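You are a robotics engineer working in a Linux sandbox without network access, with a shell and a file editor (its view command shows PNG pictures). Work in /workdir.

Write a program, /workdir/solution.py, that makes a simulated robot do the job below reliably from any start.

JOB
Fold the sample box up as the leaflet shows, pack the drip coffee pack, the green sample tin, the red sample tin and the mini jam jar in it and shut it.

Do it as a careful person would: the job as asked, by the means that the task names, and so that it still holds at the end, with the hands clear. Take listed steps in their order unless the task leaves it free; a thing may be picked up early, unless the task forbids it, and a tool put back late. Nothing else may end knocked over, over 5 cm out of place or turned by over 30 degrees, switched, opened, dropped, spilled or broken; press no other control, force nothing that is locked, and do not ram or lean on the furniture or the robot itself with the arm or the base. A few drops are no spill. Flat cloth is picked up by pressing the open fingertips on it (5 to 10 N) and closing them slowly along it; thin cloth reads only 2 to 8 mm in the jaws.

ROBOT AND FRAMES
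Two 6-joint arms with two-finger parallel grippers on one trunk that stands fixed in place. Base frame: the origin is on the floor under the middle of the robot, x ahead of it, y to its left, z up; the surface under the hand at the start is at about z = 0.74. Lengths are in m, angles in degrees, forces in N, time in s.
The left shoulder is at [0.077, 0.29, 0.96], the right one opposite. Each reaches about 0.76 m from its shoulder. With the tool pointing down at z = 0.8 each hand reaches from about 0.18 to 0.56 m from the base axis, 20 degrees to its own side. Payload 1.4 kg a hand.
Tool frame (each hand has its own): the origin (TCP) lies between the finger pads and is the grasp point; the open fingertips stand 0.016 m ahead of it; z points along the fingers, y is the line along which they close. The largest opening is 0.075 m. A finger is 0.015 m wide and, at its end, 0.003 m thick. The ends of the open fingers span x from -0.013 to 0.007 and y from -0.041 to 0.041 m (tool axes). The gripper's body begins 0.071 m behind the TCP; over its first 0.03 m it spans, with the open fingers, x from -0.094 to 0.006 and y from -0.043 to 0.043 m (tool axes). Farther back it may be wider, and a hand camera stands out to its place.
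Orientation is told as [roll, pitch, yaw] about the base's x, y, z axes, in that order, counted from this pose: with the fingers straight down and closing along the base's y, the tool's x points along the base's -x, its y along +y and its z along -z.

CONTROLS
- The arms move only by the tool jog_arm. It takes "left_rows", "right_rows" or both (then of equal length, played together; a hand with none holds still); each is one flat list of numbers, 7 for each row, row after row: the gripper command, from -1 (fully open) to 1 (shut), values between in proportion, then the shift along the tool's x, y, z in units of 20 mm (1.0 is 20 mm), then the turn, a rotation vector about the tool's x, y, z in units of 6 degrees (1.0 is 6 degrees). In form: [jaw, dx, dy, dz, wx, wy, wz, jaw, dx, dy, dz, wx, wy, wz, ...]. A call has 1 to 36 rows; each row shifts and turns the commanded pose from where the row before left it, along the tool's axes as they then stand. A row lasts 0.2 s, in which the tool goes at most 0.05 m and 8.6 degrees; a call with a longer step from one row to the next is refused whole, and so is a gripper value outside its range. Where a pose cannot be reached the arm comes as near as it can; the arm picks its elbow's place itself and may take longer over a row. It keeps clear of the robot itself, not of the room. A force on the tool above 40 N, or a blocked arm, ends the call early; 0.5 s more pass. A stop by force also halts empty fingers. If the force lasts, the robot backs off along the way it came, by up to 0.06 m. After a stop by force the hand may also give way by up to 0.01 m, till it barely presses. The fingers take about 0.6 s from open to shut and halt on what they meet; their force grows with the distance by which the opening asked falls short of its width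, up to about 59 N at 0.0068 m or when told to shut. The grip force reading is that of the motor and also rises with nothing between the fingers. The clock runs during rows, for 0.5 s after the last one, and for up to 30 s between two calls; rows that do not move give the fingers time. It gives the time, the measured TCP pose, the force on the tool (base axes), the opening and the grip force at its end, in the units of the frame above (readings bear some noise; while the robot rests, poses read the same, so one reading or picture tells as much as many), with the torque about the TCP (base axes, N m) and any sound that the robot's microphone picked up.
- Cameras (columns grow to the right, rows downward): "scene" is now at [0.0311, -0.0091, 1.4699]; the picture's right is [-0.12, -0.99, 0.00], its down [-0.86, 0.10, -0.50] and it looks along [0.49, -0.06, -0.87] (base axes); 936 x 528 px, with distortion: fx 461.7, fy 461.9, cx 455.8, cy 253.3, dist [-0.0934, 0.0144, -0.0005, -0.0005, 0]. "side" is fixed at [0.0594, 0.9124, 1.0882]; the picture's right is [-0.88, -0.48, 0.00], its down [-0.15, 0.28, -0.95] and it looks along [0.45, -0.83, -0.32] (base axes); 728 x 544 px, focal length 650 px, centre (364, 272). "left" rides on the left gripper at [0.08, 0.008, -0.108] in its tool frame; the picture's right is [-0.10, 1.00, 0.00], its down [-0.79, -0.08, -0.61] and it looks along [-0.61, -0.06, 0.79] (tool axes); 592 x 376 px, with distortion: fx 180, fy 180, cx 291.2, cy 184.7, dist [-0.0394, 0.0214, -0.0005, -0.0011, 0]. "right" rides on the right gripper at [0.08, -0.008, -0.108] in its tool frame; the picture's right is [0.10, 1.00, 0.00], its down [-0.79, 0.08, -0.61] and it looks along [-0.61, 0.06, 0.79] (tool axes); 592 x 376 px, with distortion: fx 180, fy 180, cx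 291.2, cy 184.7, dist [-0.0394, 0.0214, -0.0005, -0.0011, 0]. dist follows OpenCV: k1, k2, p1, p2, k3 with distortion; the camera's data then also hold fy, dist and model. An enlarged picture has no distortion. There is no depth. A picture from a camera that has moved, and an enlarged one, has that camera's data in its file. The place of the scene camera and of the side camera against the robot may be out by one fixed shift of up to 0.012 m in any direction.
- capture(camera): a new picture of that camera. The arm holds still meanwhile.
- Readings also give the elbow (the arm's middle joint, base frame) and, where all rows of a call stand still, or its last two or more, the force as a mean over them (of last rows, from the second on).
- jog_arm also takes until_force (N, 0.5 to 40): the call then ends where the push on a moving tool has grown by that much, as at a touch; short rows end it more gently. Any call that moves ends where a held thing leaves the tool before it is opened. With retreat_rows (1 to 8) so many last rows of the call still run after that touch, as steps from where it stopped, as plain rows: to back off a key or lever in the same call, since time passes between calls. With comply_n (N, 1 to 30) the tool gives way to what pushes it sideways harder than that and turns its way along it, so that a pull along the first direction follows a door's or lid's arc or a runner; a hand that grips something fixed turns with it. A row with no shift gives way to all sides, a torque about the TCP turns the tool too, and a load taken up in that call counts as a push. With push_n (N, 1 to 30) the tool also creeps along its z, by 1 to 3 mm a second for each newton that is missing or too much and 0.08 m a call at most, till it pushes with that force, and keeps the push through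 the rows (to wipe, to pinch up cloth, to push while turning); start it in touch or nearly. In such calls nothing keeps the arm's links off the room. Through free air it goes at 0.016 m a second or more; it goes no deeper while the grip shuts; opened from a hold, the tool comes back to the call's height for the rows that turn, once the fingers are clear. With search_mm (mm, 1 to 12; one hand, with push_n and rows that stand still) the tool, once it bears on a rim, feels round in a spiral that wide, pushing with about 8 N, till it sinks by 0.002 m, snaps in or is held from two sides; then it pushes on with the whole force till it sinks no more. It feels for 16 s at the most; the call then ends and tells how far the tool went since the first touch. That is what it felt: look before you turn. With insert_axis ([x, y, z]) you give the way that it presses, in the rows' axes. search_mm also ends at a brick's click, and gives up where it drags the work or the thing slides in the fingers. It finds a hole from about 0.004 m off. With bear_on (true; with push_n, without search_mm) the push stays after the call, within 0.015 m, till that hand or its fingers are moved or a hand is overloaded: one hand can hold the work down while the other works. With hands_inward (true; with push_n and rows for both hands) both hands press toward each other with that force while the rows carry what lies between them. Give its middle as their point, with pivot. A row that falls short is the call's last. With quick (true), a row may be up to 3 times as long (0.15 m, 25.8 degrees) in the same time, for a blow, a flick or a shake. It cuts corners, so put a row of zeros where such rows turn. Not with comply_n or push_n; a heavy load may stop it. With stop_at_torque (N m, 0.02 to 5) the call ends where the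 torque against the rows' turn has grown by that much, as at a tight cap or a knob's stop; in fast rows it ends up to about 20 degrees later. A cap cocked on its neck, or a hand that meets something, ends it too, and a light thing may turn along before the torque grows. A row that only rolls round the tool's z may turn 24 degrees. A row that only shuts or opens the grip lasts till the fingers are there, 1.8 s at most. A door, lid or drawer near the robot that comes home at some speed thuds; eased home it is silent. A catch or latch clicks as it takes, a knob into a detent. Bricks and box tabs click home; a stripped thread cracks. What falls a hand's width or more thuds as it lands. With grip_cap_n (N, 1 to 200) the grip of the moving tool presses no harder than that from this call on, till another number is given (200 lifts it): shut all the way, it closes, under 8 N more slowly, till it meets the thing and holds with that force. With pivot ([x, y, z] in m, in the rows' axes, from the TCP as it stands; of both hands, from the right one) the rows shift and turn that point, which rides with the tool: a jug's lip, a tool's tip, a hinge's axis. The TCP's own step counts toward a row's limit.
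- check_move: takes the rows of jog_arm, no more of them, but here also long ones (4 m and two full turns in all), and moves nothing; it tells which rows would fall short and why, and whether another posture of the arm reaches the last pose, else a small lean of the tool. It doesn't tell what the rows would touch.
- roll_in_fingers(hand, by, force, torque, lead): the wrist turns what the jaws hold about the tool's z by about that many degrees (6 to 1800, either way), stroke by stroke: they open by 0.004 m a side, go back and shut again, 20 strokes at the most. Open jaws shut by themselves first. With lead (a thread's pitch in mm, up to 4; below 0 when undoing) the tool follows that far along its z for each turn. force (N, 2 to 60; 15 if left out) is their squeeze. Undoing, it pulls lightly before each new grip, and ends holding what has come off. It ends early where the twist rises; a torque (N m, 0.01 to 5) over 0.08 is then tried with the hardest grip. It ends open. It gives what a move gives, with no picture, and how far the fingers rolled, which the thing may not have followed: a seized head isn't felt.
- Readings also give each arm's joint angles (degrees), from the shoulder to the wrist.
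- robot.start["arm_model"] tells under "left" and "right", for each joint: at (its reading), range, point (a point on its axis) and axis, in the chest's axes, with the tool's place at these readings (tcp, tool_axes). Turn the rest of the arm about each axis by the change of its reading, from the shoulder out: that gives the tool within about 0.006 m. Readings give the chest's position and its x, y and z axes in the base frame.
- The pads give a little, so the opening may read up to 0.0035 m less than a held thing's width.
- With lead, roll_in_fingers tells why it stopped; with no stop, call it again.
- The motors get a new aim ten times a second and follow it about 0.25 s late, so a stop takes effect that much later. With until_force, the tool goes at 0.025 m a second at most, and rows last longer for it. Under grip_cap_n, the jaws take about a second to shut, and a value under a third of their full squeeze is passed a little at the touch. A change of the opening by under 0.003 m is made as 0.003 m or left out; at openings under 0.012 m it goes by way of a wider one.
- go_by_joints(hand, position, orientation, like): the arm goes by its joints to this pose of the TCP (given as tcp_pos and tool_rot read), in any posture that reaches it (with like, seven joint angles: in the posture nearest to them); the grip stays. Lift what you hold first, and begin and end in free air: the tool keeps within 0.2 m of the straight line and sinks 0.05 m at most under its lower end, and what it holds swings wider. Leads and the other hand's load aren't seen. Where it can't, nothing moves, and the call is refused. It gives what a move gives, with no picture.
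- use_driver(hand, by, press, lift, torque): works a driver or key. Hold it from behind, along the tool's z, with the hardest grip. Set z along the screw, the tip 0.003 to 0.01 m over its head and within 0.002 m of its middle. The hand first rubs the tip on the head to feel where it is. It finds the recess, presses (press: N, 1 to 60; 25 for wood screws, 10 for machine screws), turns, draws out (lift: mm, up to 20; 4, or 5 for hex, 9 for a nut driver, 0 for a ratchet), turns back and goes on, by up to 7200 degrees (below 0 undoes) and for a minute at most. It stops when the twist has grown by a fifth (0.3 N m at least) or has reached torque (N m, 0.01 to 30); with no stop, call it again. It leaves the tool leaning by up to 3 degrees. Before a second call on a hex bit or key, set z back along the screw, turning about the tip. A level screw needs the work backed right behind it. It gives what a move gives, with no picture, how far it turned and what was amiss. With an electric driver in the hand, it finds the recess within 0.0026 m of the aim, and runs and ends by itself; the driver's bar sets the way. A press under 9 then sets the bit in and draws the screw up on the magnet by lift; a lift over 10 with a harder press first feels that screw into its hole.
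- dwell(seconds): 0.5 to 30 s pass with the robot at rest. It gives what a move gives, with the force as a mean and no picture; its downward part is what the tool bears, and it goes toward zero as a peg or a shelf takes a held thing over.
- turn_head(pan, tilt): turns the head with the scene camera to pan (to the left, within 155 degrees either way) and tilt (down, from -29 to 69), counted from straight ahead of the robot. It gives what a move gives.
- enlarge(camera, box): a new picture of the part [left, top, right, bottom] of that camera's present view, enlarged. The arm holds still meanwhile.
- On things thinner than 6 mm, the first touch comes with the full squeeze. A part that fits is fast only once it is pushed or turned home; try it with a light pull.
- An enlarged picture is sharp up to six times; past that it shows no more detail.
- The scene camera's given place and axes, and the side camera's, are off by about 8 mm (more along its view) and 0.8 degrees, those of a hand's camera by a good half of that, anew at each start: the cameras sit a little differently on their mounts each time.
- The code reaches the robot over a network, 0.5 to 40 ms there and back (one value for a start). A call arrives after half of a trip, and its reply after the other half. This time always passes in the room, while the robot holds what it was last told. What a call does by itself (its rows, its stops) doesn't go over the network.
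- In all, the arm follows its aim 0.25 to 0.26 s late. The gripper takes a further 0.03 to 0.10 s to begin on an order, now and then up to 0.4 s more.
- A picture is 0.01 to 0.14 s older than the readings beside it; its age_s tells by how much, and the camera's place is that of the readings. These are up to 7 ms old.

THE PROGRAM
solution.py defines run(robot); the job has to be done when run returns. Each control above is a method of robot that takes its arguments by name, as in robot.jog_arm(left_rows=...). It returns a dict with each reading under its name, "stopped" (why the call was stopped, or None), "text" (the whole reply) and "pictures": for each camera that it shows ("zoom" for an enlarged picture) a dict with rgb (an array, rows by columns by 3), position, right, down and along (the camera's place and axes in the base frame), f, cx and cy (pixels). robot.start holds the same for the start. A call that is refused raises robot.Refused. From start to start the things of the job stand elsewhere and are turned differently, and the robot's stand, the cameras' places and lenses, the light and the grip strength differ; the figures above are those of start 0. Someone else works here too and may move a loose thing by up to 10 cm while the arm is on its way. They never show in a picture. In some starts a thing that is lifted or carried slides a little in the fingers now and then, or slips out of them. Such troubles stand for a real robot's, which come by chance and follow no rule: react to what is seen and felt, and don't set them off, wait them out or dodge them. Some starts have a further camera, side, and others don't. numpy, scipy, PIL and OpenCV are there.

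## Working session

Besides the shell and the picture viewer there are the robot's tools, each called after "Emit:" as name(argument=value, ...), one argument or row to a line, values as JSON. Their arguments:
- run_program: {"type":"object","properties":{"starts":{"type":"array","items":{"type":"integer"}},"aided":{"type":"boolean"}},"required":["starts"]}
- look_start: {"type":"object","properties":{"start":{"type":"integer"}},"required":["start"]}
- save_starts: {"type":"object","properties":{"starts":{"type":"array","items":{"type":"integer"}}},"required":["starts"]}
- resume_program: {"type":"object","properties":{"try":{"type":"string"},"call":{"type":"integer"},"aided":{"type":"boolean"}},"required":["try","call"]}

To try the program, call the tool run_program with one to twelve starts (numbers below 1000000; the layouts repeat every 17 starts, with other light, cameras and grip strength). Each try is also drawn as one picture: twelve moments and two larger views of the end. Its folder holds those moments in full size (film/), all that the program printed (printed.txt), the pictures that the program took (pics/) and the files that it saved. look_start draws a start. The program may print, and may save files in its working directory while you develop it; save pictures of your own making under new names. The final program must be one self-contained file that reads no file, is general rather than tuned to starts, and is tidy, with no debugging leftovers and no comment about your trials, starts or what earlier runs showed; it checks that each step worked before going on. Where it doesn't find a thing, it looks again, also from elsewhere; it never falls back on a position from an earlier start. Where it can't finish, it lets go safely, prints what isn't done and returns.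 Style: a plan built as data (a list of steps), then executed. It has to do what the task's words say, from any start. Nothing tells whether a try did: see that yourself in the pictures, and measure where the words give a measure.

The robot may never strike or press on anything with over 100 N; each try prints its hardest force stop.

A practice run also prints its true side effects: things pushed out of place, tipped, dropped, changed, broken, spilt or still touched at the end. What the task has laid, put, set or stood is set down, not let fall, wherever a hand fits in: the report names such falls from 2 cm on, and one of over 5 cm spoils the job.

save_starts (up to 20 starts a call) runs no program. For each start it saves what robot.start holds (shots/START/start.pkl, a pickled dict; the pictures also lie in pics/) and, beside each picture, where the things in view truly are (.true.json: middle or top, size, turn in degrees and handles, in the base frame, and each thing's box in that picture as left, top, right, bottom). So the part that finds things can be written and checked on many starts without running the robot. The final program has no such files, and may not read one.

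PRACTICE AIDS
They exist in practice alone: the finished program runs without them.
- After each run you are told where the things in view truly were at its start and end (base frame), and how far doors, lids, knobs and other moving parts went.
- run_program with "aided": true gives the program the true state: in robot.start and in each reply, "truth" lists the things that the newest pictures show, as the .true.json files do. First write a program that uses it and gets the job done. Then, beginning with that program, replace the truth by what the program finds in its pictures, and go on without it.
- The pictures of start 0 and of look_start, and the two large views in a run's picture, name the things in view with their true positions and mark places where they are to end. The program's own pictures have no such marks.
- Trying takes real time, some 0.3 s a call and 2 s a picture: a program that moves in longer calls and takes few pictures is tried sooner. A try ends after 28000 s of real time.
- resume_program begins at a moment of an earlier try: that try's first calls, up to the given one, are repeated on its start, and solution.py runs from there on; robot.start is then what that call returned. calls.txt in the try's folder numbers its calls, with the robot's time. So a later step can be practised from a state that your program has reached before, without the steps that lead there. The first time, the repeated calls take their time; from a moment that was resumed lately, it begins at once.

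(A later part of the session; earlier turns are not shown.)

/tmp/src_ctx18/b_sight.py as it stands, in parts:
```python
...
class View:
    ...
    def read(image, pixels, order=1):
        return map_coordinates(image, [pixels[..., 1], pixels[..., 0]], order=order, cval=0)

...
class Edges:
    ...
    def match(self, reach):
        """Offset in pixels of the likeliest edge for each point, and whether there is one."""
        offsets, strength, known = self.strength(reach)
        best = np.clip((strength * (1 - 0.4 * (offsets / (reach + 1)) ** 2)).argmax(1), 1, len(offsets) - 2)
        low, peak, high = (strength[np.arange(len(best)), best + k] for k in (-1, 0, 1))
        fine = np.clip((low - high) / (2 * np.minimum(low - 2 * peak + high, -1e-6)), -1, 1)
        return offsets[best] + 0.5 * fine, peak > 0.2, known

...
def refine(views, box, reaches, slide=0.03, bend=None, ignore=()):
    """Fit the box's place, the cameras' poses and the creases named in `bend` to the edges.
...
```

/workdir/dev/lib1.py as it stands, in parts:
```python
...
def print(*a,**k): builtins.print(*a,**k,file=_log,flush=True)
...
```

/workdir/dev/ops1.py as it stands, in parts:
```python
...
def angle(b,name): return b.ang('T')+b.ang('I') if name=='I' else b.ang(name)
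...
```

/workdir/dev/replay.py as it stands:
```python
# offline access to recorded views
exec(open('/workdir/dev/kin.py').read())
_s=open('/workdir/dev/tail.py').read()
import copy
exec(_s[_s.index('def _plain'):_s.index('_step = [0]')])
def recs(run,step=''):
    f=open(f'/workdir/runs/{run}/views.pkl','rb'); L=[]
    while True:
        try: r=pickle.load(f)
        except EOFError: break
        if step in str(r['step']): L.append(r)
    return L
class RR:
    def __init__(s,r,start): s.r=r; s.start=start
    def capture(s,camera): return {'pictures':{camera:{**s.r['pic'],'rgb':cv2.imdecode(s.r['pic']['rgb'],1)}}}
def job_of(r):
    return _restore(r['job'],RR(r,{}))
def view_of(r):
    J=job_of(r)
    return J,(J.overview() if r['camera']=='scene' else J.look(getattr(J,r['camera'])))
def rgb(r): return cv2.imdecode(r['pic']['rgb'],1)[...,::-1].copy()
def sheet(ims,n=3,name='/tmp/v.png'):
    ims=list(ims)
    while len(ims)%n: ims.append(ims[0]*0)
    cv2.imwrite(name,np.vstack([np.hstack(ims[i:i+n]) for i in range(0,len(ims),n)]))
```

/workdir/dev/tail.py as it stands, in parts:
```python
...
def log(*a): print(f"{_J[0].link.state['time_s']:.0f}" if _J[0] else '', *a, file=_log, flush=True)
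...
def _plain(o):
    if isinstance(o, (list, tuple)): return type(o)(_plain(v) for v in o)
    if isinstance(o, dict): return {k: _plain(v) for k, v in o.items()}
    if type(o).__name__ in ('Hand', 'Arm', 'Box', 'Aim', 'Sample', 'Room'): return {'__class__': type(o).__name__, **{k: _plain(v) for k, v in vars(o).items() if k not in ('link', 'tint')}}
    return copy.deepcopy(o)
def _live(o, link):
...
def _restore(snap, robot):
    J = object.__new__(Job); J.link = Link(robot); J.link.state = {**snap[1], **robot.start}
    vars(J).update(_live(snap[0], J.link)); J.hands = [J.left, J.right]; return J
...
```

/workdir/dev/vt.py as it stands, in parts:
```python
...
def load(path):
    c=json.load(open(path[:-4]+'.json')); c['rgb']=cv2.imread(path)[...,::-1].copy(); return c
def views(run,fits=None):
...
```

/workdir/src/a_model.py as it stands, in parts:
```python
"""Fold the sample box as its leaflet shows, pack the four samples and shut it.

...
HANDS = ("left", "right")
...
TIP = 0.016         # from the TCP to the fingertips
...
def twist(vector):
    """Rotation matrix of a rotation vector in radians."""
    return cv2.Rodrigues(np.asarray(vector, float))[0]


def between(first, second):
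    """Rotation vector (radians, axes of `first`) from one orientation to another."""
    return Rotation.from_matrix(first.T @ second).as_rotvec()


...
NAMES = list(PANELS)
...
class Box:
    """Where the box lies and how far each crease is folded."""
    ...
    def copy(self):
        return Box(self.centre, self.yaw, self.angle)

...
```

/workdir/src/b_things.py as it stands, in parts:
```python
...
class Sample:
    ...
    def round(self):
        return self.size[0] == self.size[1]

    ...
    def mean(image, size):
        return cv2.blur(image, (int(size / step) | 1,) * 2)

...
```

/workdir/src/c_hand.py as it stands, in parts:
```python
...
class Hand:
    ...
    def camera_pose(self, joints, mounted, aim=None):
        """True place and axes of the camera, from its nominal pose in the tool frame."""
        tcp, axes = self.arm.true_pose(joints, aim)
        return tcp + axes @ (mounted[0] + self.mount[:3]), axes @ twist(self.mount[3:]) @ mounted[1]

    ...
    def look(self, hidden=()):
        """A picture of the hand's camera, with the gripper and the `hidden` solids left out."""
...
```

```bash
cd /workdir; awk '/== 13/,0' runs/157_start104/log.txt | cut -c1-200 | head -70
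```

```text
701 == 13 lay the lid flat (call 522, real 827) [0.382 0.198 y-1 t0 L=89 R=89 LFe=90 RFe=90 LBe=93 RBe=96 F=90 T=78 I=101]
701 == 14 set the box for packing (call 522, real 827) [0.382 0.198 y-1 t0 L=89 R=89 LFe=90 RFe=90 LBe=93 RBe=96 F=90 T=78 I=101]
704   fit [ 5.7 28.8] -1 err [-6.5  1.1] 0.4  (0.1s)
715   fit [3.8 0.5] 1 err [-0.3 -3.5] 1.2  (0.1s)
715 == 15 check the back ears (call 533, real 842) [0.376 0.069 y-8 t0 L=89 R=90 LFe=90 RFe=90 LBe=93 RBe=96 F=90 T=78 I=101]
718   fit [-6.7  8. ] 0 err [-7.   4.5] 1.4 RBe=98/96 LBe=93/93 (0.5s)
718 == 16 fold the flap up (call 538, real 846) [0.376 0.069 y-8 t0 L=89 R=90 LFe=90 RFe=90 LBe=93 RBe=96 F=90 T=78 I=101]
722   fit [-0.6 -2.6] -0 err [-7.7  1.9] 1.2 Fl=-0/0 (0.3s)
734   fit [1.1 2.7] 0 err [-6.5  2.6] 1.4 Fl=5/6 (0.4s)
747   fit [0.2 3.3] 0 err [-6.4  2.9] 0.6 Fl=29/29 (0.4s)
768   fit [-1.  1.] -0 err [-7.3  3.9] 0.5 Fl=62/64 (0.4s)
768 == 17 fold the right wing up (call 572, real 898) [0.376 0.074 y-7 t0 L=89 R=90 LFe=90 RFe=90 LBe=93 RBe=96 F=90 T=78 I=101 Fl=64]
772   fit [ 3.9 -1.8] -0 err [-3.4  2. ] 0.4 RW=2/0 (0.4s)
784   fit [1.5 0.2] 0 err [-1.9  2.3] 1.4 RW=7/7 (0.3s)
796   fit [-2.4 -1.8] 0 err [-2.3  1.5] 0.5 RW=24/25 (0.4s)
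811   fit [-23.2  -3.2] 3 err [-2.5  2.3] 0.9 RW=33/34 (0.4s)
814   fit [-2.4 -0.3] -0 err [-4.9  2. ] 0.9 RW=33/34 (0.4s)
817   fit FAILED [0.351 0.069 y-4 t0 L=89 R=90 LFe=90 RFe=90 LBe=93 RBe=95 F=90 T=78 I=101 Fl=64 RW=34]
818   fit FAILED [0.351 0.069 y-4 t0 L=89 R=90 LFe=90 RFe=90 LBe=93 RBe=95 F=90 T=78 I=101 Fl=64 RW=34]
822   fit [-3.1 -0.8] 0 err [-8.1  1.2] 0.9  (0.5s)
825   fit FAILED [0.351 0.069 y-4 t0 L=89 R=90 LFe=90 RFe=90 LBe=93 RBe=95 F=90 T=78 I=101 Fl=64 RW=34]
828   fit [-0.3 -0.4] -0 err [-8.4  0.8] 0.8  (0.1s)
831   fit FAILED [0.351 0.069 y-4 t0 L=89 R=90 LFe=90 RFe=90 LBe=93 RBe=95 F=90 T=78 I=101 Fl=64 RW=34]
834   fit [-0.3 -0.5] 0 err [-8.7  0.3] 0.8  (0.5s)
834 FAILED Trouble('the box is lost from sight') [('fold', 1472), ('bring_back', 1216), ('move_box', 1207), ('steer_box', 1189), ('watch', 1037)] [0.351 0.069 y-4 t0 L=89 R=90 LFe=90 RFe=90 LBe=93 RBe
837    !! row 6 (row 6: joint 4 at its end (1 is at the shoulder) clear_hands
837    !! row 1 (row 1: joint 4 at its end (1 is at the shoulder) clear_hands
841 == 17 fold the right wing up (call 637, real 968) [0.351 0.069 y-4 t0 L=89 R=90 LFe=90 RFe=90 LBe=93 RBe=95 F=90 T=78 I=101 Fl=64 RW=34]
843   fit [3.7 0.3] 0 err [-5.   0.6] 0.9 RW=34/34 (0.4s)
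848   fit FAILED [0.351 0.069 y-4 t0 L=89 R=90 LFe=90 RFe=90 LBe=93 RBe=95 F=90 T=78 I=101 Fl=64 RW=34]
850   fit FAILED [0.351 0.069 y-4 t0 L=89 R=90 LFe=90 RFe=90 LBe=93 RBe=95 F=90 T=78 I=101 Fl=64 RW=34]
853   fit [-2.9  0.1] -0 err [-7.9  0.7] 0.9  (0.5s)
856   fit FAILED [0.351 0.069 y-4 t0 L=89 R=90 LFe=90 RFe=90 LBe=93 RBe=95 F=90 T=78 I=101 Fl=64 RW=34]
860   fit [-0.3 -0.2] -0 err [-8.2  0.6] 0.8  (0.1s)
863   fit FAILED [0.351 0.069 y-4 t0 L=89 R=90 LFe=90 RFe=90 LBe=93 RBe=95 F=90 T=78 I=101 Fl=64 RW=34]
866   fit [ 0.  -0.3] 0 err [-8.2  0.3] 0.9  (0.5s)
866 FAILED Trouble('the box is lost from sight') [('fold', 1472), ('bring_back', 1216), ('move_box', 1207), ('steer_box', 1189), ('watch', 1037)] [0.351 0.069 y-4 t0 L=89 R=90 LFe=90 RFe=90 LBe=93 RBe
870 == 17 fold the right wing up (call 669, real 997) [0.351 0.069 y-4 t0 L=89 R=90 LFe=90 RFe=90 LBe=93 RBe=95 F=90 T=78 I=101 Fl=64 RW=34]
872   fit [ 3.1 -0. ] -0 err [-5.1  0.3] 0.8 RW=34/34 (0.4s)
876   fit FAILED [0.351 0.069 y-4 t0 L=89 R=90 LFe=90 RFe=90 LBe=93 RBe=95 F=90 T=78 I=101 Fl=64 RW=34]
878   fit FAILED [0.351 0.069 y-4 t0 L=89 R=90 LFe=90 RFe=90 LBe=93 RBe=95 F=90 T=78 I=101 Fl=64 RW=34]
881   fit [-2.7  0.3] 0 err [-7.8  0.5] 0.8  (0.5s)
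884   fit FAILED [0.351 0.069 y-4 t0 L=89 R=90 LFe=90 RFe=90 LBe=93 RBe=95 F=90 T=78 I=101 Fl=64 RW=34]
888   fit [-0.2  0.2] 0 err [-7.9  0.7] 0.9  (0.1s)
890   fit FAILED [0.351 0.069 y-4 t0 L=89 R=90 LFe=90 RFe=90 LBe=93 RBe=95 F=90 T=78 I=101 Fl=64 RW=34]
893   fit [-0.6 -0.3] -0 err [-8.5  0.4] 0.8  (0.5s)
893 FAILED Trouble('the box is lost from sight') [('fold', 1472), ('bring_back', 1216), ('move_box', 1207), ('steer_box', 1189), ('watch', 1037)] [0.351 0.069 y-4 t0 L=89 R=90 LFe=90 RFe=90 LBe=93 RBe
```

```bash
cd /workdir; grep -v '^[0-9]* *\(green\|red\|jam\|coffee\)' runs/157_start74/log.txt | cut -c1-170 | head -120
```

```text
0 == 0 find the flat box (call 0, real 0) [0.422 0.237 y14 t0 ]
4 == 1 calibrate the left arm (call 4, real 4) [0.422 0.237 y14 t0 ]
26 cal left 7 [ 0.3 -1.4  1.6  3.3  0.6  0.8] [-4.4 -2.6 -1.1] [ 0.6  1.9 -4.6] [-0.4  0.3 -0.1] [0.6 1.2 0.5 0.4 1.8 1.2 1.4]
29   fit [1.  0.4] -0 err [-24.5  -3.3] -0.6  (0.1s)
29 == 2 calibrate the right arm (call 27, real 36) [0.422 0.237 y14 t0 ]
51 cal right 7 [-1.  -1.2  0.7  5.2 -1.4 -0.3] [-4.7  0.5 -2.7] [3.1 3.1 1. ] [-0.1 -0.2 -0.1] [1.  1.3 0.9 0.7 0.9 1.3 0.3]
55   fit [0.7 0.5] -0 err [-24.8  -3.2] -0.6  (0.0s)
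55 == 3 find the samples (call 51, real 89) [0.422 0.237 y14 t0 ]
55 == 4 clear the work place (call 52, real 92) [0.422 0.237 y14 t0 ]
154 == 5 lay the blank out (call 123, real 180) [0.422 0.237 y14 t0 ]
157   fit [ 0.7 -0.4] -0 err [-24.8  -4.1] -0.7  (0.1s)
166   fit [-1.  22.7] -1 err [-25.4  -3.6] 0.1  (0.1s)
166 == 6 fold the right wall up (call 134, real 199) [0.441 0.156 y12 t0 ]
169   fit [ 4.8 -1.2] 0 err [-20.7  -4.8] 0.2 R=-1/0 (0.3s)
181   fit [ 3.2 -0.3] 0 err [-20.5  -6.1] -0.8 R=2/3 (0.4s)
193   fit [ 2.5 -0. ] 0 err [-19.9  -6.1] -0.7 R=6/7 (0.3s)
206   fit [-0.9 -1.6] -0 err [-20.9  -7.7] -0.2 R=12/14 (0.4s)
218   fit [ 0.8 -1.4] -0 err [-20.1  -8.1] -0.3 R=17/20 (0.4s)
230   fit [-2.6 -0.5] -0 err [-21.7  -8.6] -0.5 R=24/29 (0.4s)
244   fit [-14.1  -1.8] -1 err [-21.9  -8.5] 0.1 R=27/31 (0.3s)
256   fit FAILED [0.430 0.153 y10 t0 R=37]
259   fit [ 8.2 -2.8] -0 err [-12.7 -10.3] -0.3 R=17/37 (0.3s)
273   fit [-7.6  4.4] 0 err [-21.3  -5.9] -0.0 R=36/37 (0.4s)
293   fit FAILED [0.431 0.153 y10 t0 R=73]
296   fit [ 7.  -4.9] -0 err [-14.3 -10.8] -0.0 R=68/73 (0.3s)
318   fit [-5.8  4.9] 0 err [-21.   -5.9] 0.1 R=72/74 (0.4s)
318 == 7 set the box straight (call 243, real 372) [0.432 0.153 y10 t0 R=74]
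320   fit [-0.2 -0.8] -0 err [-21.3  -6.7] 0.0  (0.1s)
330   fit [2.9 1.2] 1 err [-23.   -6.9] -0.8  (0.1s)
330 == 8 fold the left wall up (call 253, real 386) [0.433 0.156 y1 t0 R=74]
333   fit [-3.6  0.1] 0 err [-26.6  -6.7] -0.6 L=-1/0 (0.4s)
346   fit [-1.4  0.7] -0 err [-26.   -6.1] -0.6 L=1/2 (0.3s)
358   fit [-2.4  0.8] -0 err [-25.4  -5.3] 0.3 L=17/18 (0.3s)
371   fit [ 1.4 -0.2] 0 err [-26.1  -5.5] -0.6 L=29/29 (0.3s)
384   fit [1.6 0.4] 0 err [-25.5  -6.2] -0.5 L=36/38 (0.4s)
406   fit [-3.1  0.7] 0 err [-27.6  -5.5] -0.5 L=80/79 (0.3s)
406 == 9 fold the back ears in (call 306, real 461) [0.430 0.157 y1 t0 L=79 R=74]
408   fit [0.7 2.2] 0 err [-27.   -3.3] -0.4  (0.1s)
415   fit [ 2.8 -1.8] -0 err [-24.1  -5.1] -0.6 RBe=-1/0 (0.1s)
436   fit [-1.6  0.1] 0 err [-25.7  -5. ] -0.5 RBe=95/95 (0.4s)
440   fit [-1.8  2.2] -0 err [-27.5  -2.8] -0.5 LBe=-3/-1 (0.1s)
460   fit [ 0.8 -1.6] 0 err [-26.6  -4.4] -0.5 LBe=94/93 (0.4s)
463 == 10 fold the front ears in (call 347, real 535) [0.430 0.157 y1 t0 L=79 R=74 LBe=93 RBe=95]
467   fit [-0.4  3. ] -0 err [-27.   -1.4] -0.6  (0.1s)
475   fit [8.9 0.4] 0 err [-18.1  -1.1] -0.5 RFe=-0/1 (0.1s)
490   fit [-4.8 -0.3] -1 err [-20.9  -1.4] 0.1 RFe=8/7 (0.4s)
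507   fit FAILED [0.428 0.157 y-1 t0 L=79 R=73 RFe=76 LBe=93 RBe=95]
509   fit [ 7.1 -0.1] 0 err [-13.8  -1.5] 0.2 RFe=92/76 (0.4s)
512   fit [-11.   -2.1] 0 err [-24.9  -3.6] 0.2 RFe=92/76 LFe=-1/-1 (0.1s)
529   fit [-3.1  1.9] -0 err [-28.   -1.7] 0.2 RFe=92/76 L=74/68 LFe=-5/-1 (0.4s)
547   fit [0.4 1.4] 0 err [-27.6  -1.3] -0.5 RFe=92/76 LFe=67/70 (0.4s)
552 == 11 crease the wall top (call 414, real 637) [0.428 0.158 y0 t0 L=62 R=73 LFe=70 RFe=76 LBe=93 RBe=95]
555   fit [2.5 1.2] 0 err [-25.1  -0.1] -0.5 T=3/-0 RFe=92/76 (0.4s)
569   fit [ 0.6 -1.7] -0 err [-24.5  -0.8] -0.6 T=4/2 RFe=92/76 (0.3s)
584   fit [-0.3 -0.3] -0 err [-24.8  -2.1] -0.6 T=7/6 RFe=92/76 (0.3s)
598   fit [-0.1 -0.9] 0 err [-24.9  -1.9] -0.6 T=10/9 RFe=92/76 (0.4s)
612   fit [ 0.1 -2.6] 0 err [-24.7  -2.5] -0.5 T=11/10 RFe=92/76 (0.3s)
626   fit [-0. -1.] -0 err [-24.8  -1.6] -0.5 T=13/12 RFe=92/76 (0.3s)
640   fit [ 0.4 -1.5] 0 err [-24.4  -2.1] -0.4 T=13/13 RFe=92/76 (0.4s)
653   fit [-0.8 -4.1] -0 err [-25.3  -4.2] -0.5 T=16/15 RFe=92/76 (0.3s)
653 == 12 close the front wall (call 494, real 729) [0.428 0.150 y0 t0 L=62 R=73 LFe=69 RFe=76 LBe=93 RBe=95 T=15]
656   fit [-1.8 -0.3] 0 err [-27.1  -4.6] -0.5 RFe=92/76 (0.1s)
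662   fit [-0.7  0. ] 0 err [-27.8  -0.5] -0.4 F=2/0 T=13/15 RFe=92/76 (1.0s)
682   fit [-0.8 -1.7] -0 err [-28.6  -3.3] -0.5 F=35/33 T=16/17 RFe=93/76 (0.9s)
704   fit FAILED [0.428 0.147 y0 t0 L=60 R=71 LFe=70 RFe=76 LBe=93 RBe=95 F=25 T=47]
708   fit [-1.  -2.7] -0 err [-29.7  -5.9] -0.7 F=35/25 T=32/47 RFe=93/76 (2.8s)
733   fit [-0.1  0.8] -1 err [-27.8  -3.1] -0.4 F=28/23 T=44/50 RFe=93/76 (0.9s)
875   fit [-1.1  5.8] -0 err [-23.8   0.7] -0.7 F=47/54 T=60/50 R=90/74 RFe=90/76 L=89/64 (0.6s)
881   fit [-10.3  -1.4] -1 err [-33.2  -0.7] -1.2 F=54/54 T=51/50 R=89/74 RFe=91/76 L=89/64 (1.0s)
1023   fit [4.2 5. ] 0 err [-22.    1.3] 0.1 F=46/54 T=59/50 R=86/74 RFe=90/76 L=89/64 (0.6s)
1026   fit FAILED [0.413 0.150 y-2 t0 L=64 R=74 LFe=86 RFe=76 LBe=93 RBe=95 F=54 T=50]
1028   fit FAILED [0.413 0.150 y-2 t0 L=64 R=74 LFe=86 RFe=76 LBe=93 RBe=95 F=54 T=50]
1030   fit [-2.9  2.5] 0 err [-24.9   3.8] 0.4 T=59/50 RFe=90/76 L=89/64 (0.1s)
1033   fit FAILED [0.413 0.150 y-2 t0 L=64 R=74 LFe=86 RFe=76 LBe=93 RBe=95 F=54 T=50]
1036   fit [-1.4 -1.5] -0 err [-26.2   2.3] 0.4 T=58/50 RFe=90/76 L=89/64 (0.1s)
1038   fit FAILED [0.413 0.150 y-2 t0 L=64 R=74 LFe=86 RFe=76 LBe=93 RBe=95 F=54 T=50]
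1041   fit [-0.6 -0.6] -0 err [-26.8   1.7] 0.2 T=57/50 RFe=90/76 L=89/64 (0.1s)
1041 FAILED Trouble('the box is lost from sight') [('close_front_wall', 1748), ('hold_base', 1495), ('hold_down', 1485), ('bring_back', 1216), ('move_box', 1207), ('steer
1048 == 12 close the front wall (call 882, real 1164) [0.413 0.150 y-2 t0 L=64 R=74 LFe=86 RFe=76 LBe=93 RBe=95 F=54 T=50]
1051   fit [-0.4 -3.5] -0 err [-27.2  -1.8] 0.1 RFe=90/76 L=88/64 (0.1s)
1056   fit [ 7.4 -0.1] -0 err [-19.8  -1.9] 0.1 RFe=90/76 L=83/64 (0.1s)
1067   fit [6.2 1.2] -0 err [-18.7  -1.9] 0.1 RFe=90/76 L=81/64 (0.1s)
1072   fit [-8.6 -1.2] -0 err [-27.3  -3.1] 0.0 RFe=90/76 L=81/64 (0.1s)
1078   fit [-7.3 -0.8] -0 err [-34.5  -3.9] -0.3 F=53/52 T=49/50 RFe=90/76 L=80/64 (0.9s)
1218   fit [7.1 5.1] 1 err [-21.4  -0.8] 0.4 F=47/54 R=86/74 RFe=90/77 L=89/64 (0.1s)
1224   fit [-12.2  -0.9] -1 err [-33.6  -1.6] -1.0 F=54/54 T=48/50 R=86/74 RFe=90/77 L=89/64 (0.9s)
1364   fit [7.6 3.1] 1 err [-21.   -0.5] -0.1 F=46/54 R=87/74 RFe=90/76 L=89/64 (0.4s)
1370   fit [-12.6  -0.7] -1 err [-33.6  -1.2] -1.1 F=54/54 T=50/50 R=87/74 RFe=90/76 L=89/64 (0.8s)
1509   fit [5. 4.] 0 err [-23.6  -0.3] -0.7 F=46/54 T=59/50 R=89/74 RFe=90/76 L=89/64 (0.5s)
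1512   fit FAILED [0.416 0.158 y-1 t0 L=64 R=74 LFe=86 RFe=76 LBe=92 RBe=95 F=54 T=50]
1514   fit FAILED [0.416 0.158 y-1 t0 L=64 R=74 LFe=86 RFe=76 LBe=92 RBe=95 F=54 T=50]
1516   fit [-3.5  4.7] -0 err [-27.    4.4] -0.8 F=47/54 T=58/50 R=89/74 RFe=90/76 L=89/64 (0.4s)
1519   fit FAILED [0.416 0.158 y-1 t0 L=64 R=74 LFe=86 RFe=76 LBe=92 RBe=95 F=54 T=50]
1522   fit [-0.1 -0.9] 0 err [-27.2   3.5] -0.8 T=57/50 R=89/74 RFe=90/76 L=89/64 (0.4s)
1525   fit FAILED [0.416 0.158 y-1 t0 L=64 R=74 LFe=86 RFe=76 LBe=92 RBe=95 F=54 T=50]
1527   fit [-2.7 -1.6] -0 err [-29.9   1.9] -1.2 R=89/74 RFe=90/76 L=89/64 (0.4s)
1527 FAILED Trouble('the box is lost from sight') [('close_front_wall', 1748), ('hold_base', 1495), ('hold_down', 1485), ('bring_back', 1216), ('move_box', 1207), ('steer
1535 == 12 close the front wall (call 1388, real 1627) [0.416 0.158 y-1 t0 L=64 R=74 LFe=86 RFe=76 LBe=92 RBe=95 F=54 T=50]
1537   fit [ 4.6 -2. ] 1 err [-25.3  -0. ] -0.6 R=86/74 RFe=90/76 L=89/64 (0.5s)
1542   fit FAILED [0.416 0.158 y-1 t0 L=64 R=74 LFe=86 RFe=76 LBe=92 RBe=95 F=54 T=50]
1544   fit FAILED [0.416 0.158 y-1 t0 L=64 R=74 LFe=86 RFe=76 LBe=92 RBe=95 F=54 T=50]
1546   fit [-5.3  0.4] -1 err [-30.6   0.4] -1.2 R=86/74 RFe=90/76 L=89/64 (0.4s)
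1549   fit FAILED [0.416 0.158 y-1 t0 L=64 R=74 LFe=86 RFe=76 LBe=92 RBe=95 F=54 T=50]
1552   fit [-1.1 -0.8] -0 err [-31.7  -0.5] -1.3 R=86/74 RFe=90/76 L=89/64 (0.4s)
1555   fit FAILED [0.416 0.158 y-1 t0 L=64 R=74 LFe=86 RFe=76 LBe=92 RBe=95 F=54 T=50]
1558   fit [-0.4 -0.8] -0 err [-32.1  -1.3] -1.3 R=86/74 RFe=91/76 L=89/64 (0.4s)
1558 FAILED Trouble('the box is lost from sight') [('close_front_wall', 1748), ('hold_base', 1495), ('hold_down', 1485), ('bring_back', 1216), ('move_box', 1207), ('steer
```

```bash
cd /workdir; cat > /tmp/cal.py <<'P'
import glob,re,numpy as np
np.set_printoptions(precision=1,suppress=True,linewidth=200)
R={}
for f in sorted(glob.glob('/workdir/runs/1[2-5]*/log.txt')):
    L=open(f).read().split('\n'); n=int(f.split('start')[-1].split('/')[0])
    for i,l in enumerate(L):
        m=re.match(r'\d+ cal (left|right) 7 (.*)',l)
        if m and 'err' in L[i+1]:
            v=[np.array(x.split(),float) for x in re.findall(r'\[([^\]]*)\]',m.group(2))]
            e=re.search(r'err \[([^\]]*)\] (\S+)',L[i+1]); 
            R[(n,m.group(1))]=np.r_[v[0],v[1],v[2],v[3],np.array(e.group(1).split(),float),float(e.group(2)),np.median(v[4])]
for side in ('left','right'):
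    A=np.array([v for k,v in R.items() if k[1]==side]); print(side,len(A))
    print('mean',A.mean(0)); print('std ',A.std(0))
    X=np.c_[A[:,15:18],np.ones(len(A))]
    B=np.linalg.lstsq(X,A[:,:15],rcond=None)[0]
    with np.printoptions(precision=3): print(B)
    print('resid std',(A[:,:15]-X@B).std(0))
import pickle; pickle.dump(R,open('/tmp/cal.pkl','wb'))
print(sorted((round(v[15]),k[0]) for k,v in R.items() if k[1]=='left'))
P
python3 /tmp/cal.py; grep -n "^TABLE\|^HALF\|^TIP\|^OPEN" src/a_model.py; cat src/b_sight.py
```

```text
left 46
mean [ 0.3 -0.9  0.9  0.5  0.4 -0.1  7.6 -2.7 -0.  -0.9 -0.4  1.9 -0.   0.3  0.  -0.2 -3.6 -0.2  1. ]
std  [0.7 0.4 0.5 1.6 1.2 1.6 8.8 6.4 1.1 3.7 2.9 4.  0.3 0.3 0.1 7.  6.3 0.6 0.2]
[[-0.002  0.006 -0.009 -0.088  0.005 -0.009  0.619 -0.041  0.03  -0.028 -0.09   0.033  0.002  0.     0.002]
 [-0.032 -0.     0.028  0.062 -0.069  0.037  0.297  1.007  0.011 -0.037  0.045  0.011  0.    -0.012 -0.003]
 [-0.741  0.036 -0.304 -0.48  -0.052  0.183 -4.663 -4.374 -0.229 -0.137 -0.611  0.488 -0.063  0.027  0.018]
 [ 0.061 -0.91   0.904  0.658  0.167  0.017  7.949  0.039 -0.004 -1.063 -0.392  2.082 -0.047  0.242  0.013]]
resid std [0.4 0.4 0.4 1.5 1.1 1.5 7.  1.8 1.1 3.7 2.8 3.9 0.3 0.3 0.1]
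right 58
mean [-0.1 -0.7  0.6 -0.3  0.4  0.1 -1.8 -0.5  0.8 -0.1  0.2  2.  -0.1  0.2  0.  -1.9 -2.5 -0.1  0.9]
std  [ 0.6  0.3  0.6  2.7  1.   2.1 14.2  6.6  1.7  4.1  2.5  4.3  0.3  0.2  0.1  7.6  6.6  0.6  0.3]
[[ 0.002 -0.001  0.006 -0.022  0.037  0.038  0.857  0.073  0.003 -0.073  0.024  0.079  0.005  0.007  0.001]
 [ 0.016  0.001 -0.023  0.011  0.01  -0.06  -0.042  0.959 -0.023  0.028 -0.062  0.019  0.004  0.003  0.   ]
 [ 0.735  0.178 -0.006 -0.81  -0.056 -0.208  3.585 -4.762  1.072 -0.632  0.114  1.281  0.013 -0.002 -0.012]
 [ 0.057 -0.657  0.542 -0.465  0.472  0.026  0.179  1.424  0.887 -0.293  0.084  2.318 -0.06   0.27   0.002]]
resid std [ 0.4  0.3  0.6  2.6  1.   2.  12.6  2.9  1.6  4.   2.4  4.2  0.3  0.2  0.1]
[(-24, 74), (-16, 59), (-14, 45), (-8, 5), (-8, 38), (-8, 55), (-8, 60), (-7, 56), (-6, 47), (-5, 64), (-4, 17), (-3, 24), (-3, 58), (-2, 4), (-2, 73), (-1, 30), (-1, 57), (0, 26), (0, 46), (0, 52), (0, 62), (0, 72), (1, 3), (1, 37), (1, 39), (1, 40), (1, 68), (2, 48), (2, 61), (2, 65), (3, 23), (3, 25), (3, 35), (4, 27), (4, 28), (4, 44), (4, 50), (6, 51), (7, 41), (8, 43), (8, 67), (8, 71), (9, 63), (10, 42), (11, 31), (11, 34)]
23:TABLE = 0.74        # height of the table top
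24:HALF = 0.0015       # half the card's thickness
25:TIP = 0.016         # from the TCP to the fingertips
26:OPEN = 0.075        # widest opening of the jaws

# --------------------------------------------------------------------------- pictures

class View:
    """A picture, its camera, and colour measures that are taken against the table's."""

    def __init__(self, picture, table=None):
        self.rgb = cv2.GaussianBlur(np.asarray(picture["rgb"], np.float32), (0, 0), 0.7)
        self.eye = np.array(picture["position"], float)
        self.axes = Rotation.from_matrix(np.c_[picture["right"], picture["down"], picture["along"]]).as_matrix()
        self.focal = np.array([picture["f"], picture.get("fy", picture["f"])])
        self.middle = np.array([picture["cx"], picture["cy"]]) - 0.5
        self.dist = picture.get("dist", np.zeros(5))
        self.size = np.array(self.rgb.shape[1::-1])
        self.free = np.ones(self.rgb.shape[:2], np.uint8)
        self.table = table
        self.sway = (0.001, 0.4)    # how far the camera may be from its pose, m and degrees

    def project(self, points):
        """Pixel places of points; those behind the camera fall far outside."""
        local = (np.asarray(points) - self.eye) @ self.axes
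        depth = np.maximum(local[..., 2], 0.2 * np.linalg.norm(local, axis=-1))
        x, y = local[..., 0] / depth, local[..., 1] / depth
        k1, k2, p1, p2, k3 = self.dist
        r = x * x + y * y
        gain = 1 + r * (k1 + r * (k2 + r * k3))
        flat = np.stack([x * gain + 2 * p1 * x * y + p2 * (r + 2 * x * x),
                         y * gain + p1 * (r + 2 * y * y) + 2 * p2 * x * y], -1)
        return np.where((local[..., 2] < depth)[..., None], -9e3, flat * self.focal + self.middle)

    @staticmethod
    def read(image, pixels, order=1):
        return map_coordinates(image, [pixels[..., 1], pixels[..., 0]], order=order, cval=0)

    def hide(self, points, margin=7):
        """Leave out the part of the picture that the hull of these points covers."""
        pixels = self.project(points)
        pixels = pixels[pixels[:, 0] > -9e3].round().astype(np.int32)
        if len(pixels):
            cv2.fillConvexPoly(self.free, cv2.convexHull(pixels), 0)
            cv2.polylines(self.free, [cv2.convexHull(pixels)], True, 0, 2 * margin)

    def classify(self):
        """Tell card, bare table, and ground (table or floor) apart."""
        if self.table is None:
            self.table = self.table_colour()
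        self.colour = self.rgb / self.table.astype(np.float32)
        red, green, blue = np.moveaxis(self.colour, -1, 0)
        self.light = self.colour.mean(-1) + 0.02
        self.warm = np.minimum(red - blue, 2.6 * (red - green))
        hue = (red - blue) / self.light
        self.card = ((hue > 0.42) & (red - green > 0.17 * self.light) & (green > 1.08 * blue)
                     & (green > 0.5 * red) & (self.free > 0)).astype(np.uint8)
        self.bare = ((np.abs(hue) < 0.17) & (np.abs(red + blue - 2 * green) < 0.2 * self.light)
                     & (self.light > 0.5) & (self.light < 1.42) & (self.free > 0)).astype(np.uint8)
        floor = (np.abs(red - green) < 0.12 * self.light) & (self.light > 0.3) & (self.light < 1.42)
        self.ground = (self.bare | floor & (self.free > 0)).astype(np.uint8)
        return self

    def table_colour(self):
        """The commonest bluish grey on the table top before the robot."""
        pixels = self.project(table_grid((0.28, 0.55), (-0.35, 0.55), 0.006)).reshape(-1, 2)
        pixels = pixels[self.read(self.free, pixels, 0) > 0].round().astype(int)
        colours = self.rgb[pixels[:, 1], pixels[:, 0]] + 1
        tones = np.log(np.c_[colours[:, 0] / colours[:, 2], colours.mean(1) ** 0.25])
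        usable = (tones[:, 0] < 0.12) & (colours.mean(1) > 0.45 * np.percentile(colours.mean(1), 80))
        colours, tones = colours[usable], tones[usable]
        if len(colours) < 50:
            raise Trouble("the table is not in view")
        near = np.abs(tones[::max(1, len(tones) // 300), None] - tones).max(-1) < 0.04
        return np.median(colours[near[near.sum(1).argmax()]], 0)

    def from_above(self, image, grid):
        pixels = self.project(grid).astype(np.float32)
        return cv2.remap(image, pixels[..., 0], pixels[..., 1], cv2.INTER_LINEAR)

    def on_plane(self, points, height=TABLE):
        """Where points appear on a level plane."""
        return self.eye + (points - self.eye) * ((height - self.eye[2]) / (points[..., 2:] - self.eye[2]))

    def nudge(self, shift, spin):
        self.eye = self.eye + shift
        self.axes = twist(spin) @ self.axes


def table_grid(xs, ys, step, height=TABLE):
    return np.stack(np.meshgrid(np.arange(*xs, step), np.arange(*ys, step), [height], indexing="ij"), -1)[:, :, 0]


class Edges:
    """The edges of the box model that a view should show, and the picture across them."""

    def __init__(self, view, box, ignore=()):
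        self.view, self.frames = view, box.frames()
        keep = ~np.isin(RIM[0], [NAMES.index(n) for n in ignore])
        index, place, normal = (a[keep] for a in RIM)
        axes, shift = self.frames[0][index], self.frames[1][index]
        place = np.einsum("nij,nj->ni", axes, place) + shift
        normal = np.einsum("nij,nj->ni", axes, normal)
        sight = unit(view.eye - place)
        face = axes[:, :, 2] * np.sign(dot(axes[:, :, 2], sight))[:, None]
        tangent = np.cross(face, normal)
        away = unit(np.cross(tangent, sight))
        away *= np.sign(dot(away, normal))[:, None]
        before, _ = first_hit(self.frames, view.eye, place - 0.003 * normal + HALF * face, index)
        behind, other = first_hit(self.frames, view.eye, place + 0.004 * away, index)
        level = np.abs(dot(self.frames[0][other, :, 2], face)) > 0.95
        place = place + HALF * face * (dot(normal, sight) < 0)[:, None]
        pixel = view.project(place)
        along = view.project(place + 0.001 * tangent) - pixel
        across = unit(along)[:, ::-1] * [1, -1]
        across *= np.sign(dot(across, view.project(place + 0.001 * away) - pixel))[:, None]
        keep = ((before > 0) & (behind > -0.008) & ~(level & (behind < 0.012))
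                & (view.read(view.free, pixel + 4 * across, 0) > 0) & (view.read(view.free, pixel - 4 * across, 0) > 0))
        self.index, self.place, self.pixel, self.across = index[keep], place[keep], pixel[keep], across[keep]
        self.outer = np.isinf(behind[keep])
        self.weight = np.clip(np.linalg.norm(along[keep], axis=1) / 0.7, 0.05, 1)

    def strength(self, reach):
        """How much the picture looks like each edge, at half-pixel offsets across it."""
        view = self.view
        offsets = np.arange(-reach - 3, reach + 3.1, 0.5)
        line = self.pixel[:, None] + offsets[:, None] * self.across[:, None]
        side = 1.8 * self.across[:, None, ::-1] * [1, -1]
        warm = sum(view.read(view.warm, line + k * side) for k in (-1, 0, 1)) / 3
        card, ground = view.read(view.card, line, 0), view.read(view.ground, line, 0)
        inner, outer = warm[:, 3:-9], warm[:, 9:-3]
        contrast = (inner - outer) / (np.maximum(np.maximum(inner, outer), 0) + 0.12)
        to_ground = contrast * (card[:, :-12] | card[:, 3:-9] | card[:, 5:-7]) * ground[:, 12:]
        to_card = 1.6 * np.abs(contrast) * card[:, :-12] * card[:, 12:]
        known = (card | ground)[:, [len(offsets) // 2 - 6, len(offsets) // 2 + 6]].all(1)
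        return offsets[6:-6], np.where(self.outer[:, None], to_ground, to_card), known

    def match(self, reach):
        """Offset in pixels of the likeliest edge for each point, and whether there is one."""
        offsets, strength, known = self.strength(reach)
        best = np.clip((strength * (1 - 0.4 * (offsets / (reach + 1)) ** 2)).argmax(1), 1, len(offsets) - 2)
        low, peak, high = (strength[np.arange(len(best)), best + k] for k in (-1, 0, 1))
        fine = np.clip((low - high) / (2 * np.minimum(low - 2 * peak + high, -1e-6)), -1, 1)
        return offsets[best] + 0.5 * fine, peak > 0.2, known

    def gradient(self):
        """Change of each edge's offset with the place of its point."""
        return np.stack([dot(self.view.project(self.place + 1e-4 * d) - self.pixel, self.across)
                         for d in np.eye(3)], 1) / 1e-4


def agreement(view, box, ignore=()):
    """A score for how well the model explains the view; it counts edge points."""
    edges = Edges(view, box, ignore)
    _, strength, known = edges.strength(1.5)
    score = (edges.weight * known) @ (np.minimum(strength.max(1) / 0.4, 1) - 0.45)
    keep = ~np.isin(FACES[0], [NAMES.index(n) for n in ignore])
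    index, place = (a[keep] for a in FACES)
    place = np.einsum("nij,nj->ni", edges.frames[0][index], place) + edges.frames[1][index]
    return score - 0.7 * view.read(view.ground, view.project(place), 0).sum()


def refine(views, box, reaches, slide=0.03, bend=None, ignore=()):
    """Fit the box's place, the cameras' poses and the creases named in `bend` to the edges.

    `slide`, each view's `sway` and the values of `bend` tell how uncertain they are; `reaches`
    are the distances (mm) over which edges are sought, round by round.  Returns for each
    view the share of the expected edges that were found, and their number."""
    bend = bend or {}
    sways = [[view.sway[0]] * 3 + [np.radians(view.sway[1])] * 3 for view in views]
    spread = np.r_[slide, slide, 8 * slide, np.radians(list(bend.values())), np.ravel(sways)]
    total = np.zeros(len(spread))
    for reach in reaches:
        blocks = []
        for k, view in enumerate(views):
            edges = Edges(view, box, ignore)
            pixels = max(2, round(0.001 * reach * view.focal[0] / np.linalg.norm(box.centre - view.eye)))
            offset, found, known = edges.match(pixels)
            grad = edges.gradient()
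            columns = [grad[:, :2], np.cross(edges.place - box.centre, grad)[:, 2:]]
            for name in bend:
                axes, shift = (f[NAMES.index(name)] for f in edges.frames)
                lever = edges.place - axes @ PANELS[name].hinge - shift
                moved = np.isin(edges.index, [NAMES.index(n) for n in carried_by(name)])
                columns.append((moved * (np.cross(lever, grad) @ axes @ PANELS[name].axis))[:, None])
            own = -np.c_[grad, np.cross(edges.place - view.eye, grad)]
            columns += [own * (i == k) for i in range(len(views))]
            blocks.append((np.hstack(columns) * spread, offset, found * edges.weight * np.where(edges.outer, 0.3, 0.06),
                           np.full(len(offset), pixels), edges.outer & known, edges.outer & found, np.full(len(offset), k)))
        jacobian, offset, trust, pixels, known, found, source = (np.concatenate(part) for part in zip(*blocks))
        step = np.zeros(len(spread))
        for share in np.geomspace(1, 1 / 6, 6):
            weight = trust / (1 + ((offset - jacobian @ step) / np.maximum(0.7, share * pixels)) ** 2)
            step = np.linalg.solve(jacobian.T @ (weight[:, None] * jacobian) + np.eye(len(step)),
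                                   jacobian.T @ (weight * offset) - total)
        found &= np.abs(offset - jacobian @ step) < 1.5
        total += step
        place, creases, cameras = np.split(step * spread, [3, 3 + len(bend)])
        box.centre[:2] += place[:2]
        box.yaw += np.degrees(place[2])
        for name, change in zip(bend, creases):
            box.angle[name] += np.degrees(change)
        for view, change in zip(views, cameras.reshape(-1, 6)):
            view.nudge(change[:3], change[3:])
    counts = np.bincount(source[found], minlength=len(views))
    return counts / np.maximum(np.bincount(source[known | found], minlength=len(views)), 1), counts


def search_box(view, box, yaws, reach=1.0, step=0.004):
    """Find the box by its silhouette, within `reach` of where it was thought to be."""
    grid = table_grid((-0.1, 0.95), (-0.5, 0.95), step)
    evidence = view.from_above(view.card.astype(np.float32) - view.bare, grid)
    distance = np.linalg.norm((grid - box.centre)[..., :2], axis=-1)
    half = int(0.36 / step)
    best = (-np.inf,)
    for yaw in yaws:
        trial = Box(box.centre, yaw, box.angle)
        shape = np.zeros((2 * half + 1,) * 2, np.float32)
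        for outline in trial.outlines():
            cells = (view.on_plane(outline) - box.centre)[:, 1::-1] / step + half
            cv2.fillConvexPoly(shape, (cells * 16).round().astype(np.int32), 1, shift=4)
        pattern = 1.6 * shape - 0.6 * cv2.dilate(shape, np.ones((9, 9)))
        score = cv2.filter2D(evidence, -1, pattern, borderType=cv2.BORDER_CONSTANT) / np.abs(pattern).sum()
        score -= 0.1 * distance + (distance > reach)
        cell = np.unravel_index(score.argmax(), score.shape)
        best = max(best, (score[cell], yaw, tuple(grid[cell])))
    box.yaw, box.centre[:2] = best[1], best[2][:2]


def fit_box(views, box, unsure):
    """The box as the views show it, or None.  `unsure` gives the range of each crease that may have moved."""
    loose = [n for name in unsure for n in carried_by(name)]
    bend = {name: 8 if name in unsure else 3 for name in NAMES[1:] if name in unsure or box.angle[name] > 12}
    cameras, fits = [(view.eye, view.axes) for view in views], []
    for reach in (0, 0.05, 0.25):
        trial = box.copy()
        for view, camera in zip(views, cameras):
            view.eye, view.axes = camera
        if reach:
            search_box(views[0], trial, box.yaw + np.linspace(-1, 1, 21) * (10 + 140 * reach), reach)
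        refine(views[:1], trial, (22, 14, 8), ignore=loose)
        refine(views, trial, (8, 5, 3), ignore=loose)
        for name in list(unsure) * min(2, len(unsure)):
            angles = np.arange(*unsure[name], 4.0)
            trials = [Box(trial.centre, trial.yaw, {**trial.angle, name: angle}) for angle in angles]
            trial.angle[name] = angles[np.argmax([sum(agreement(view, t) for view in views) for t in trials])]
        shares, counts = refine(views, trial, (6, 4, 2, 2), bend=bend)
        share = (counts.sum() / np.maximum(counts / np.maximum(shares, 0.01), 1).sum())
        if share > 0.7 and counts.sum() > 50:
            fits.append((share * counts.sum(), reach, trial))
            if share > 0.82:
                break
    return max(fits)[2] if fits else None
```

```bash
cd /workdir; nproc; ls runs | cut -d_ -f1 | uniq -c | awk '$1>5' | tail; cat dev/kin.py | head -30; cat > /tmp/collect.py <<'P'
exec(open('/workdir/dev/replay.py').read())
import glob,os,sys
from multiprocessing import Pool
cv2.setNumThreads(1)
def tbox(T):
    t=T['sample box']; b=Box(t['centre'],t['yaw'])
    for k in NAMES[1:]: b.angle[k]=T.get(k,{}).get('now',0.)
    return b
def one(run):
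    try:
        S=pickle.load(open(f'/workdir/runs/{run}/steps.pkl','rb'))
        fin=[s for s in S if s['step']==3]
        if not fin or S[0]['step']!=0: return None
        F=_restore(fin[0]['job'],RR(None,{})); T0=tbox(fin[0]['truth'])
        out=dict(run=run,est=(F.box.centre,F.box.yaw),true=(T0.centre,T0.yaw),cal={h.name:(h.arm.offsets,h.arm.shift,h.mount) for h in F.hands},arm={h.name:_plain(h.arm) for h in F.hands},views=[])
        R=twist(np.radians(F.box.yaw-T0.yaw)*Z)
        for r in recs(run):
            if r.get('camera') not in HANDS or 'sample box' not in r['truth']: continue
            calib='calibrate' in r['step']
            if not calib and ('pack' in r['step'] and 'set' not in r['step'] or 'clear' in r['step'] or 'shut' in r['step']): continue
            J=job_of(r); h=getattr(J,r['camera']); f=getattr(F,r['camera'])
            h.arm.offsets,h.arm.shift,h.mount=f.arm.offsets,f.arm.shift,f.mount
            v=h.look() if calib else J.look(h)
            if calib: box=F.box.copy()
            else:
                t=tbox(r['truth']); box=Box(F.box.centre+R@(t.centre-T0.centre),t.yaw+F.box.yaw-T0.yaw,t.angle)
            v.sway=(0.008,1.5)
            (share,),(count,)=refine([v],box,(14,8,4,2,2),slide=1e-5)
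            out['views'].append(dict(hand=h.name,step=r['step'],joints=v.joints,mounted=v.mounted,eye=v.eye,axes=v.axes,share=share,count=count))
        return out
    except Exception as e:
        print(run,repr(e)); return None
runs={}
for f in sorted(glob.glob('/workdir/runs/1[3-5]*/views.pkl')):
    run=f.split('/')[-2]
    if os.path.getsize(f)>8e6: runs[run.split('start')[1]]=run
print(len(runs))
with Pool(os.cpu_count()) as p: D=[d for d in p.map(one,list(runs.values()),1) if d]
pickle.dump(D,open('/workdir/dev/calviews.pkl','wb')); print(len(D),[len(d['views']) for d in D])
P
time OMP_NUM_THREADS=1 python3 /tmp/collect.py
```

```text
2
      6 119
     12 140
     12 141
     12 145
     12 151
     12 157
# kinematics sandbox: J with uncalibrated arms
import sys,glob,pickle
for f in sorted(glob.glob('/workdir/src/*.py')): exec(compile(open(f).read(),f,'exec'))
np.set_printoptions(precision=1,suppress=True,linewidth=200)
class R:
    def __init__(s,i): s.start=pickle.load(open(f'/workdir/shots/{i}/start.pkl','rb'))
J=Job(R(12))
def comp(hand,aim,box):
    C=[]
    for d in box.axes.T:
        a=aim.but(force=d,torque=NONE); s=hand.solve(a); s0=hand.solve(aim.raised(0))
        if s is None: return None
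        t=lambda q:(lambda p,A,*_:p+A@[0,aim.finger*aim.width/2,TIP])(*hand.arm.forward(q))
        C.append((t(s[0])-t(s0[0]))@box.axes*1000)
    return np.array(C)
58
56 [47, 45, 74, 69, 74, 71, 72, 60, 65, 63, 68, 76, 65, 136, 64, 80, 66, 85, 66, 69, 70, 73, 68, 66, 71, 64, 68, 69, 70, 59, 69, 71, 79, 65, 66, 73, 73, 78, 70, 75, 70, 74, 97, 119, 83, 72, 74, 71, 97, 74, 83, 70, 74, 79, 100, 90]
real	1m10.194s
user	2m15.679s
sys	0m1.823s
```

```bash
cd /workdir; cat > /tmp/ana.py <<'P'
exec(open('/workdir/dev/replay.py').read())
D=pickle.load(open('/workdir/dev/calviews.pkl','rb'))
def mk(d,name):
    h=object.__new__(Hand); h.arm=_live(d['arm'][name],None); h.mount=d['cal'][name][2]; return h
def resid(h,views):
    E=[]
    for v in views:
        eye,axes=h.camera_pose(v['joints'],v['mounted']); tip=v['mounted'][1].T@(TIP*Z-v['mounted'][0])
        E.append(np.r_[(v['eye']+v['axes']@tip-eye-axes@tip)/0.001,between(axes,v['axes'])/0.005])
    return np.array(E)
def fit(h,views,spread,mean=np.zeros(15)):
    def m(x):
        h.arm.offsets,h.arm.shift,h.mount=np.split(mean+x*spread,[6,9]); return np.r_[resid(h,views).ravel(),x]
    x=least_squares(m,np.zeros(15),loss='soft_l1').x; m(x); return mean+x*spread
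def good(d,name,cal=None):
    return [v for v in d['views'] if v['hand']==name and v['share']>0.78 and v['count']>55 and (cal is None or ('calibrate' in v['step'])==cal)]
def trueshift(d,name):
    h=mk(d,name); R=twist(np.radians(d['est'][1]-d['true'][1])*Z); p=h.arm.points[0]
    return d['est'][0]+R@(p-d['true'][0])-p
U=np.r_[[1]*6,[1000]*6,[57.3]*3]
P
cat > /tmp/a1.py <<'P'
exec(open('/tmp/ana.py').read())
from multiprocessing import Pool
def one(d):
    o={}
    for name in HANDS:
        h=mk(d,name); V=good(d,name); V=V[:7]+V[7::2]
        mean=np.zeros(15); mean[6:9]=trueshift(d,name)*[1,1,0]; mean[0]=d['est'][1]-d['true'][1]
        x=fit(h,V,np.r_[[3.0]*6,0.015,0.015,0.005,[0.005]*3,[0.01]*3],mean)
        o[name]=np.r_[(x-mean)*U,np.median(np.abs(resid(h,V)),0)]
    return o
with Pool(2) as p: O=p.map(one,D)
for name in HANDS:
    A=np.array([o[name] for o in O]); print(name); print(A.mean(0)); print(A.std(0))
    with np.printoptions(precision=2): print(np.corrcoef(A[:,:12].T)[[1,2,3,6]])
for d,o in zip(D,O):
    if d['run'][-2:] in('74','04','59','45','73'): print(d['run'],o['left'],o['right'],sep='\n')
P
time OMP_NUM_THREADS=1 python3 /tmp/a1.py
```

```text
left
[ 0.5 -0.3  0.2 -0.4  0.5  0.6  0.3  0.8  1.2 -0.9 -0.6  2.9  0.   0.2  0.   0.8  1.2  0.7  0.7  0.7  0.7]
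[ 1.3  0.3  0.4  3.1  1.2  2.4 14.   2.7  2.   3.8  2.8  4.3  0.3  0.3  0.1  0.2  0.4  0.2  0.1  0.2  0.2]
[[ 0.11  1.   -0.26  0.56  0.2  -0.41  0.54 -0.44 -0.07 -0.29 -0.11 -0.06]
 [ 0.23 -0.26  1.    0.11 -0.15 -0.23  0.27  0.01  0.37  0.23  0.22  0.07]
 [ 0.29  0.56  0.11  1.    0.04 -0.54  0.98 -0.47 -0.6   0.04 -0.02 -0.19]
 [ 0.32  0.54  0.27  0.98  0.03 -0.59  1.   -0.47 -0.48  0.06  0.   -0.16]]
right
[ 0.1  0.  -0.1 -0.1  0.4  0.3  1.1 -0.7  2.3  0.1  0.2  1.7 -0.1  0.2  0.   0.6  0.6  0.6  0.4  0.6  0.5]
[ 0.4  0.4  0.5  2.8  1.   2.2 11.9  2.8  1.5  4.   2.6  4.4  0.3  0.2  0.1  0.2  0.2  0.2  0.1  0.2  0.2]
[[-0.17  1.   -0.7   0.16 -0.33 -0.12  0.09 -0.43  0.35  0.22  0.22  0.03]
 [-0.16 -0.7   1.    0.09  0.09  0.05  0.23  0.5  -0.09 -0.18 -0.01  0.05]
 [-0.61  0.16  0.09  1.   -0.48 -0.21  0.98  0.22 -0.53  0.1   0.28  0.01]
 [-0.57  0.09  0.23  0.98 -0.49 -0.19  1.    0.23 -0.5   0.09  0.27  0.  ]]
141_start45
[ 0.1 -0.4  0.7 -0.6  0.3 -1.6  2.4  1.3  1.5 -0.3  3.5 -0.7  0.   0.6 -0.   0.8  1.4  1.1  0.7  1.   0.6]
[-0.2  0.4  0.   0.2 -0.2 -3.8  5.3  3.1  4.4 -3.   1.7  5.  -0.3 -0.1 -0.1  0.7  0.5  0.4  0.3  0.6  0.7]
145_start59
[ 0.3 -0.4  0.5  3.2 -1.4 -1.1 15.8  2.1 -1.3  5.8  1.9  3.9  0.2  0.3 -0.   0.9  0.9  0.7  0.5  0.6  0.6]
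[  0.4  -0.8   0.6  -6.3   0.4  -1.1 -21.7  -1.7   2.3   0.5  -3.   -1.1   0.2   0.4   0.    1.5   1.2   1.1   0.5   0.3   0.5]
157_start104
[ -0.9  -0.7  -0.8  -7.3  -0.3   3.4 -35.6   5.3   0.8   2.3  -5.    6.5   0.2  -0.    0.    0.9   1.7   0.4   0.5   0.8   0.9]
[ 0.2  0.  -1.1 -0.  -0.4 -1.  -1.  -1.5 -0.3 -3.5 -1.7  7.2  0.   0.1  0.   0.7  0.7  0.5  0.2  0.3  0.4]
157_start73
[ 1.6 -0.4  0.6  1.9  2.  -0.5 11.3 -1.8 -0.6  3.6  3.4 -1.2  0.1  0.1 -0.1  0.7  1.2  0.8  0.4  0.6  0.9]
[ 0.  -0.1  0.4  1.   0.3  0.9  9.   0.   3.4  0.7  3.4  7.6  0.2 -0.2 -0.1  0.4  0.6  0.5  0.2  0.5  0.3]
157_start74
[ 0.9  0.  -0.8  4.5  1.   0.6 14.1 -2.4 -2.5  2.2  0.5 -3.9 -0.4 -0.  -0.1  0.4  0.9  0.6  0.3  0.7  0.5]
[-0.7  0.5 -0.8  5.1 -1.3 -0.4 20.7 -1.9  1.9  3.   3.1  0.2 -0.3 -0.2 -0.1  0.4  1.   0.8  0.4  0.3  0.6]
real	0m52.193s
user	1m42.904s
sys	0m0.080s
```

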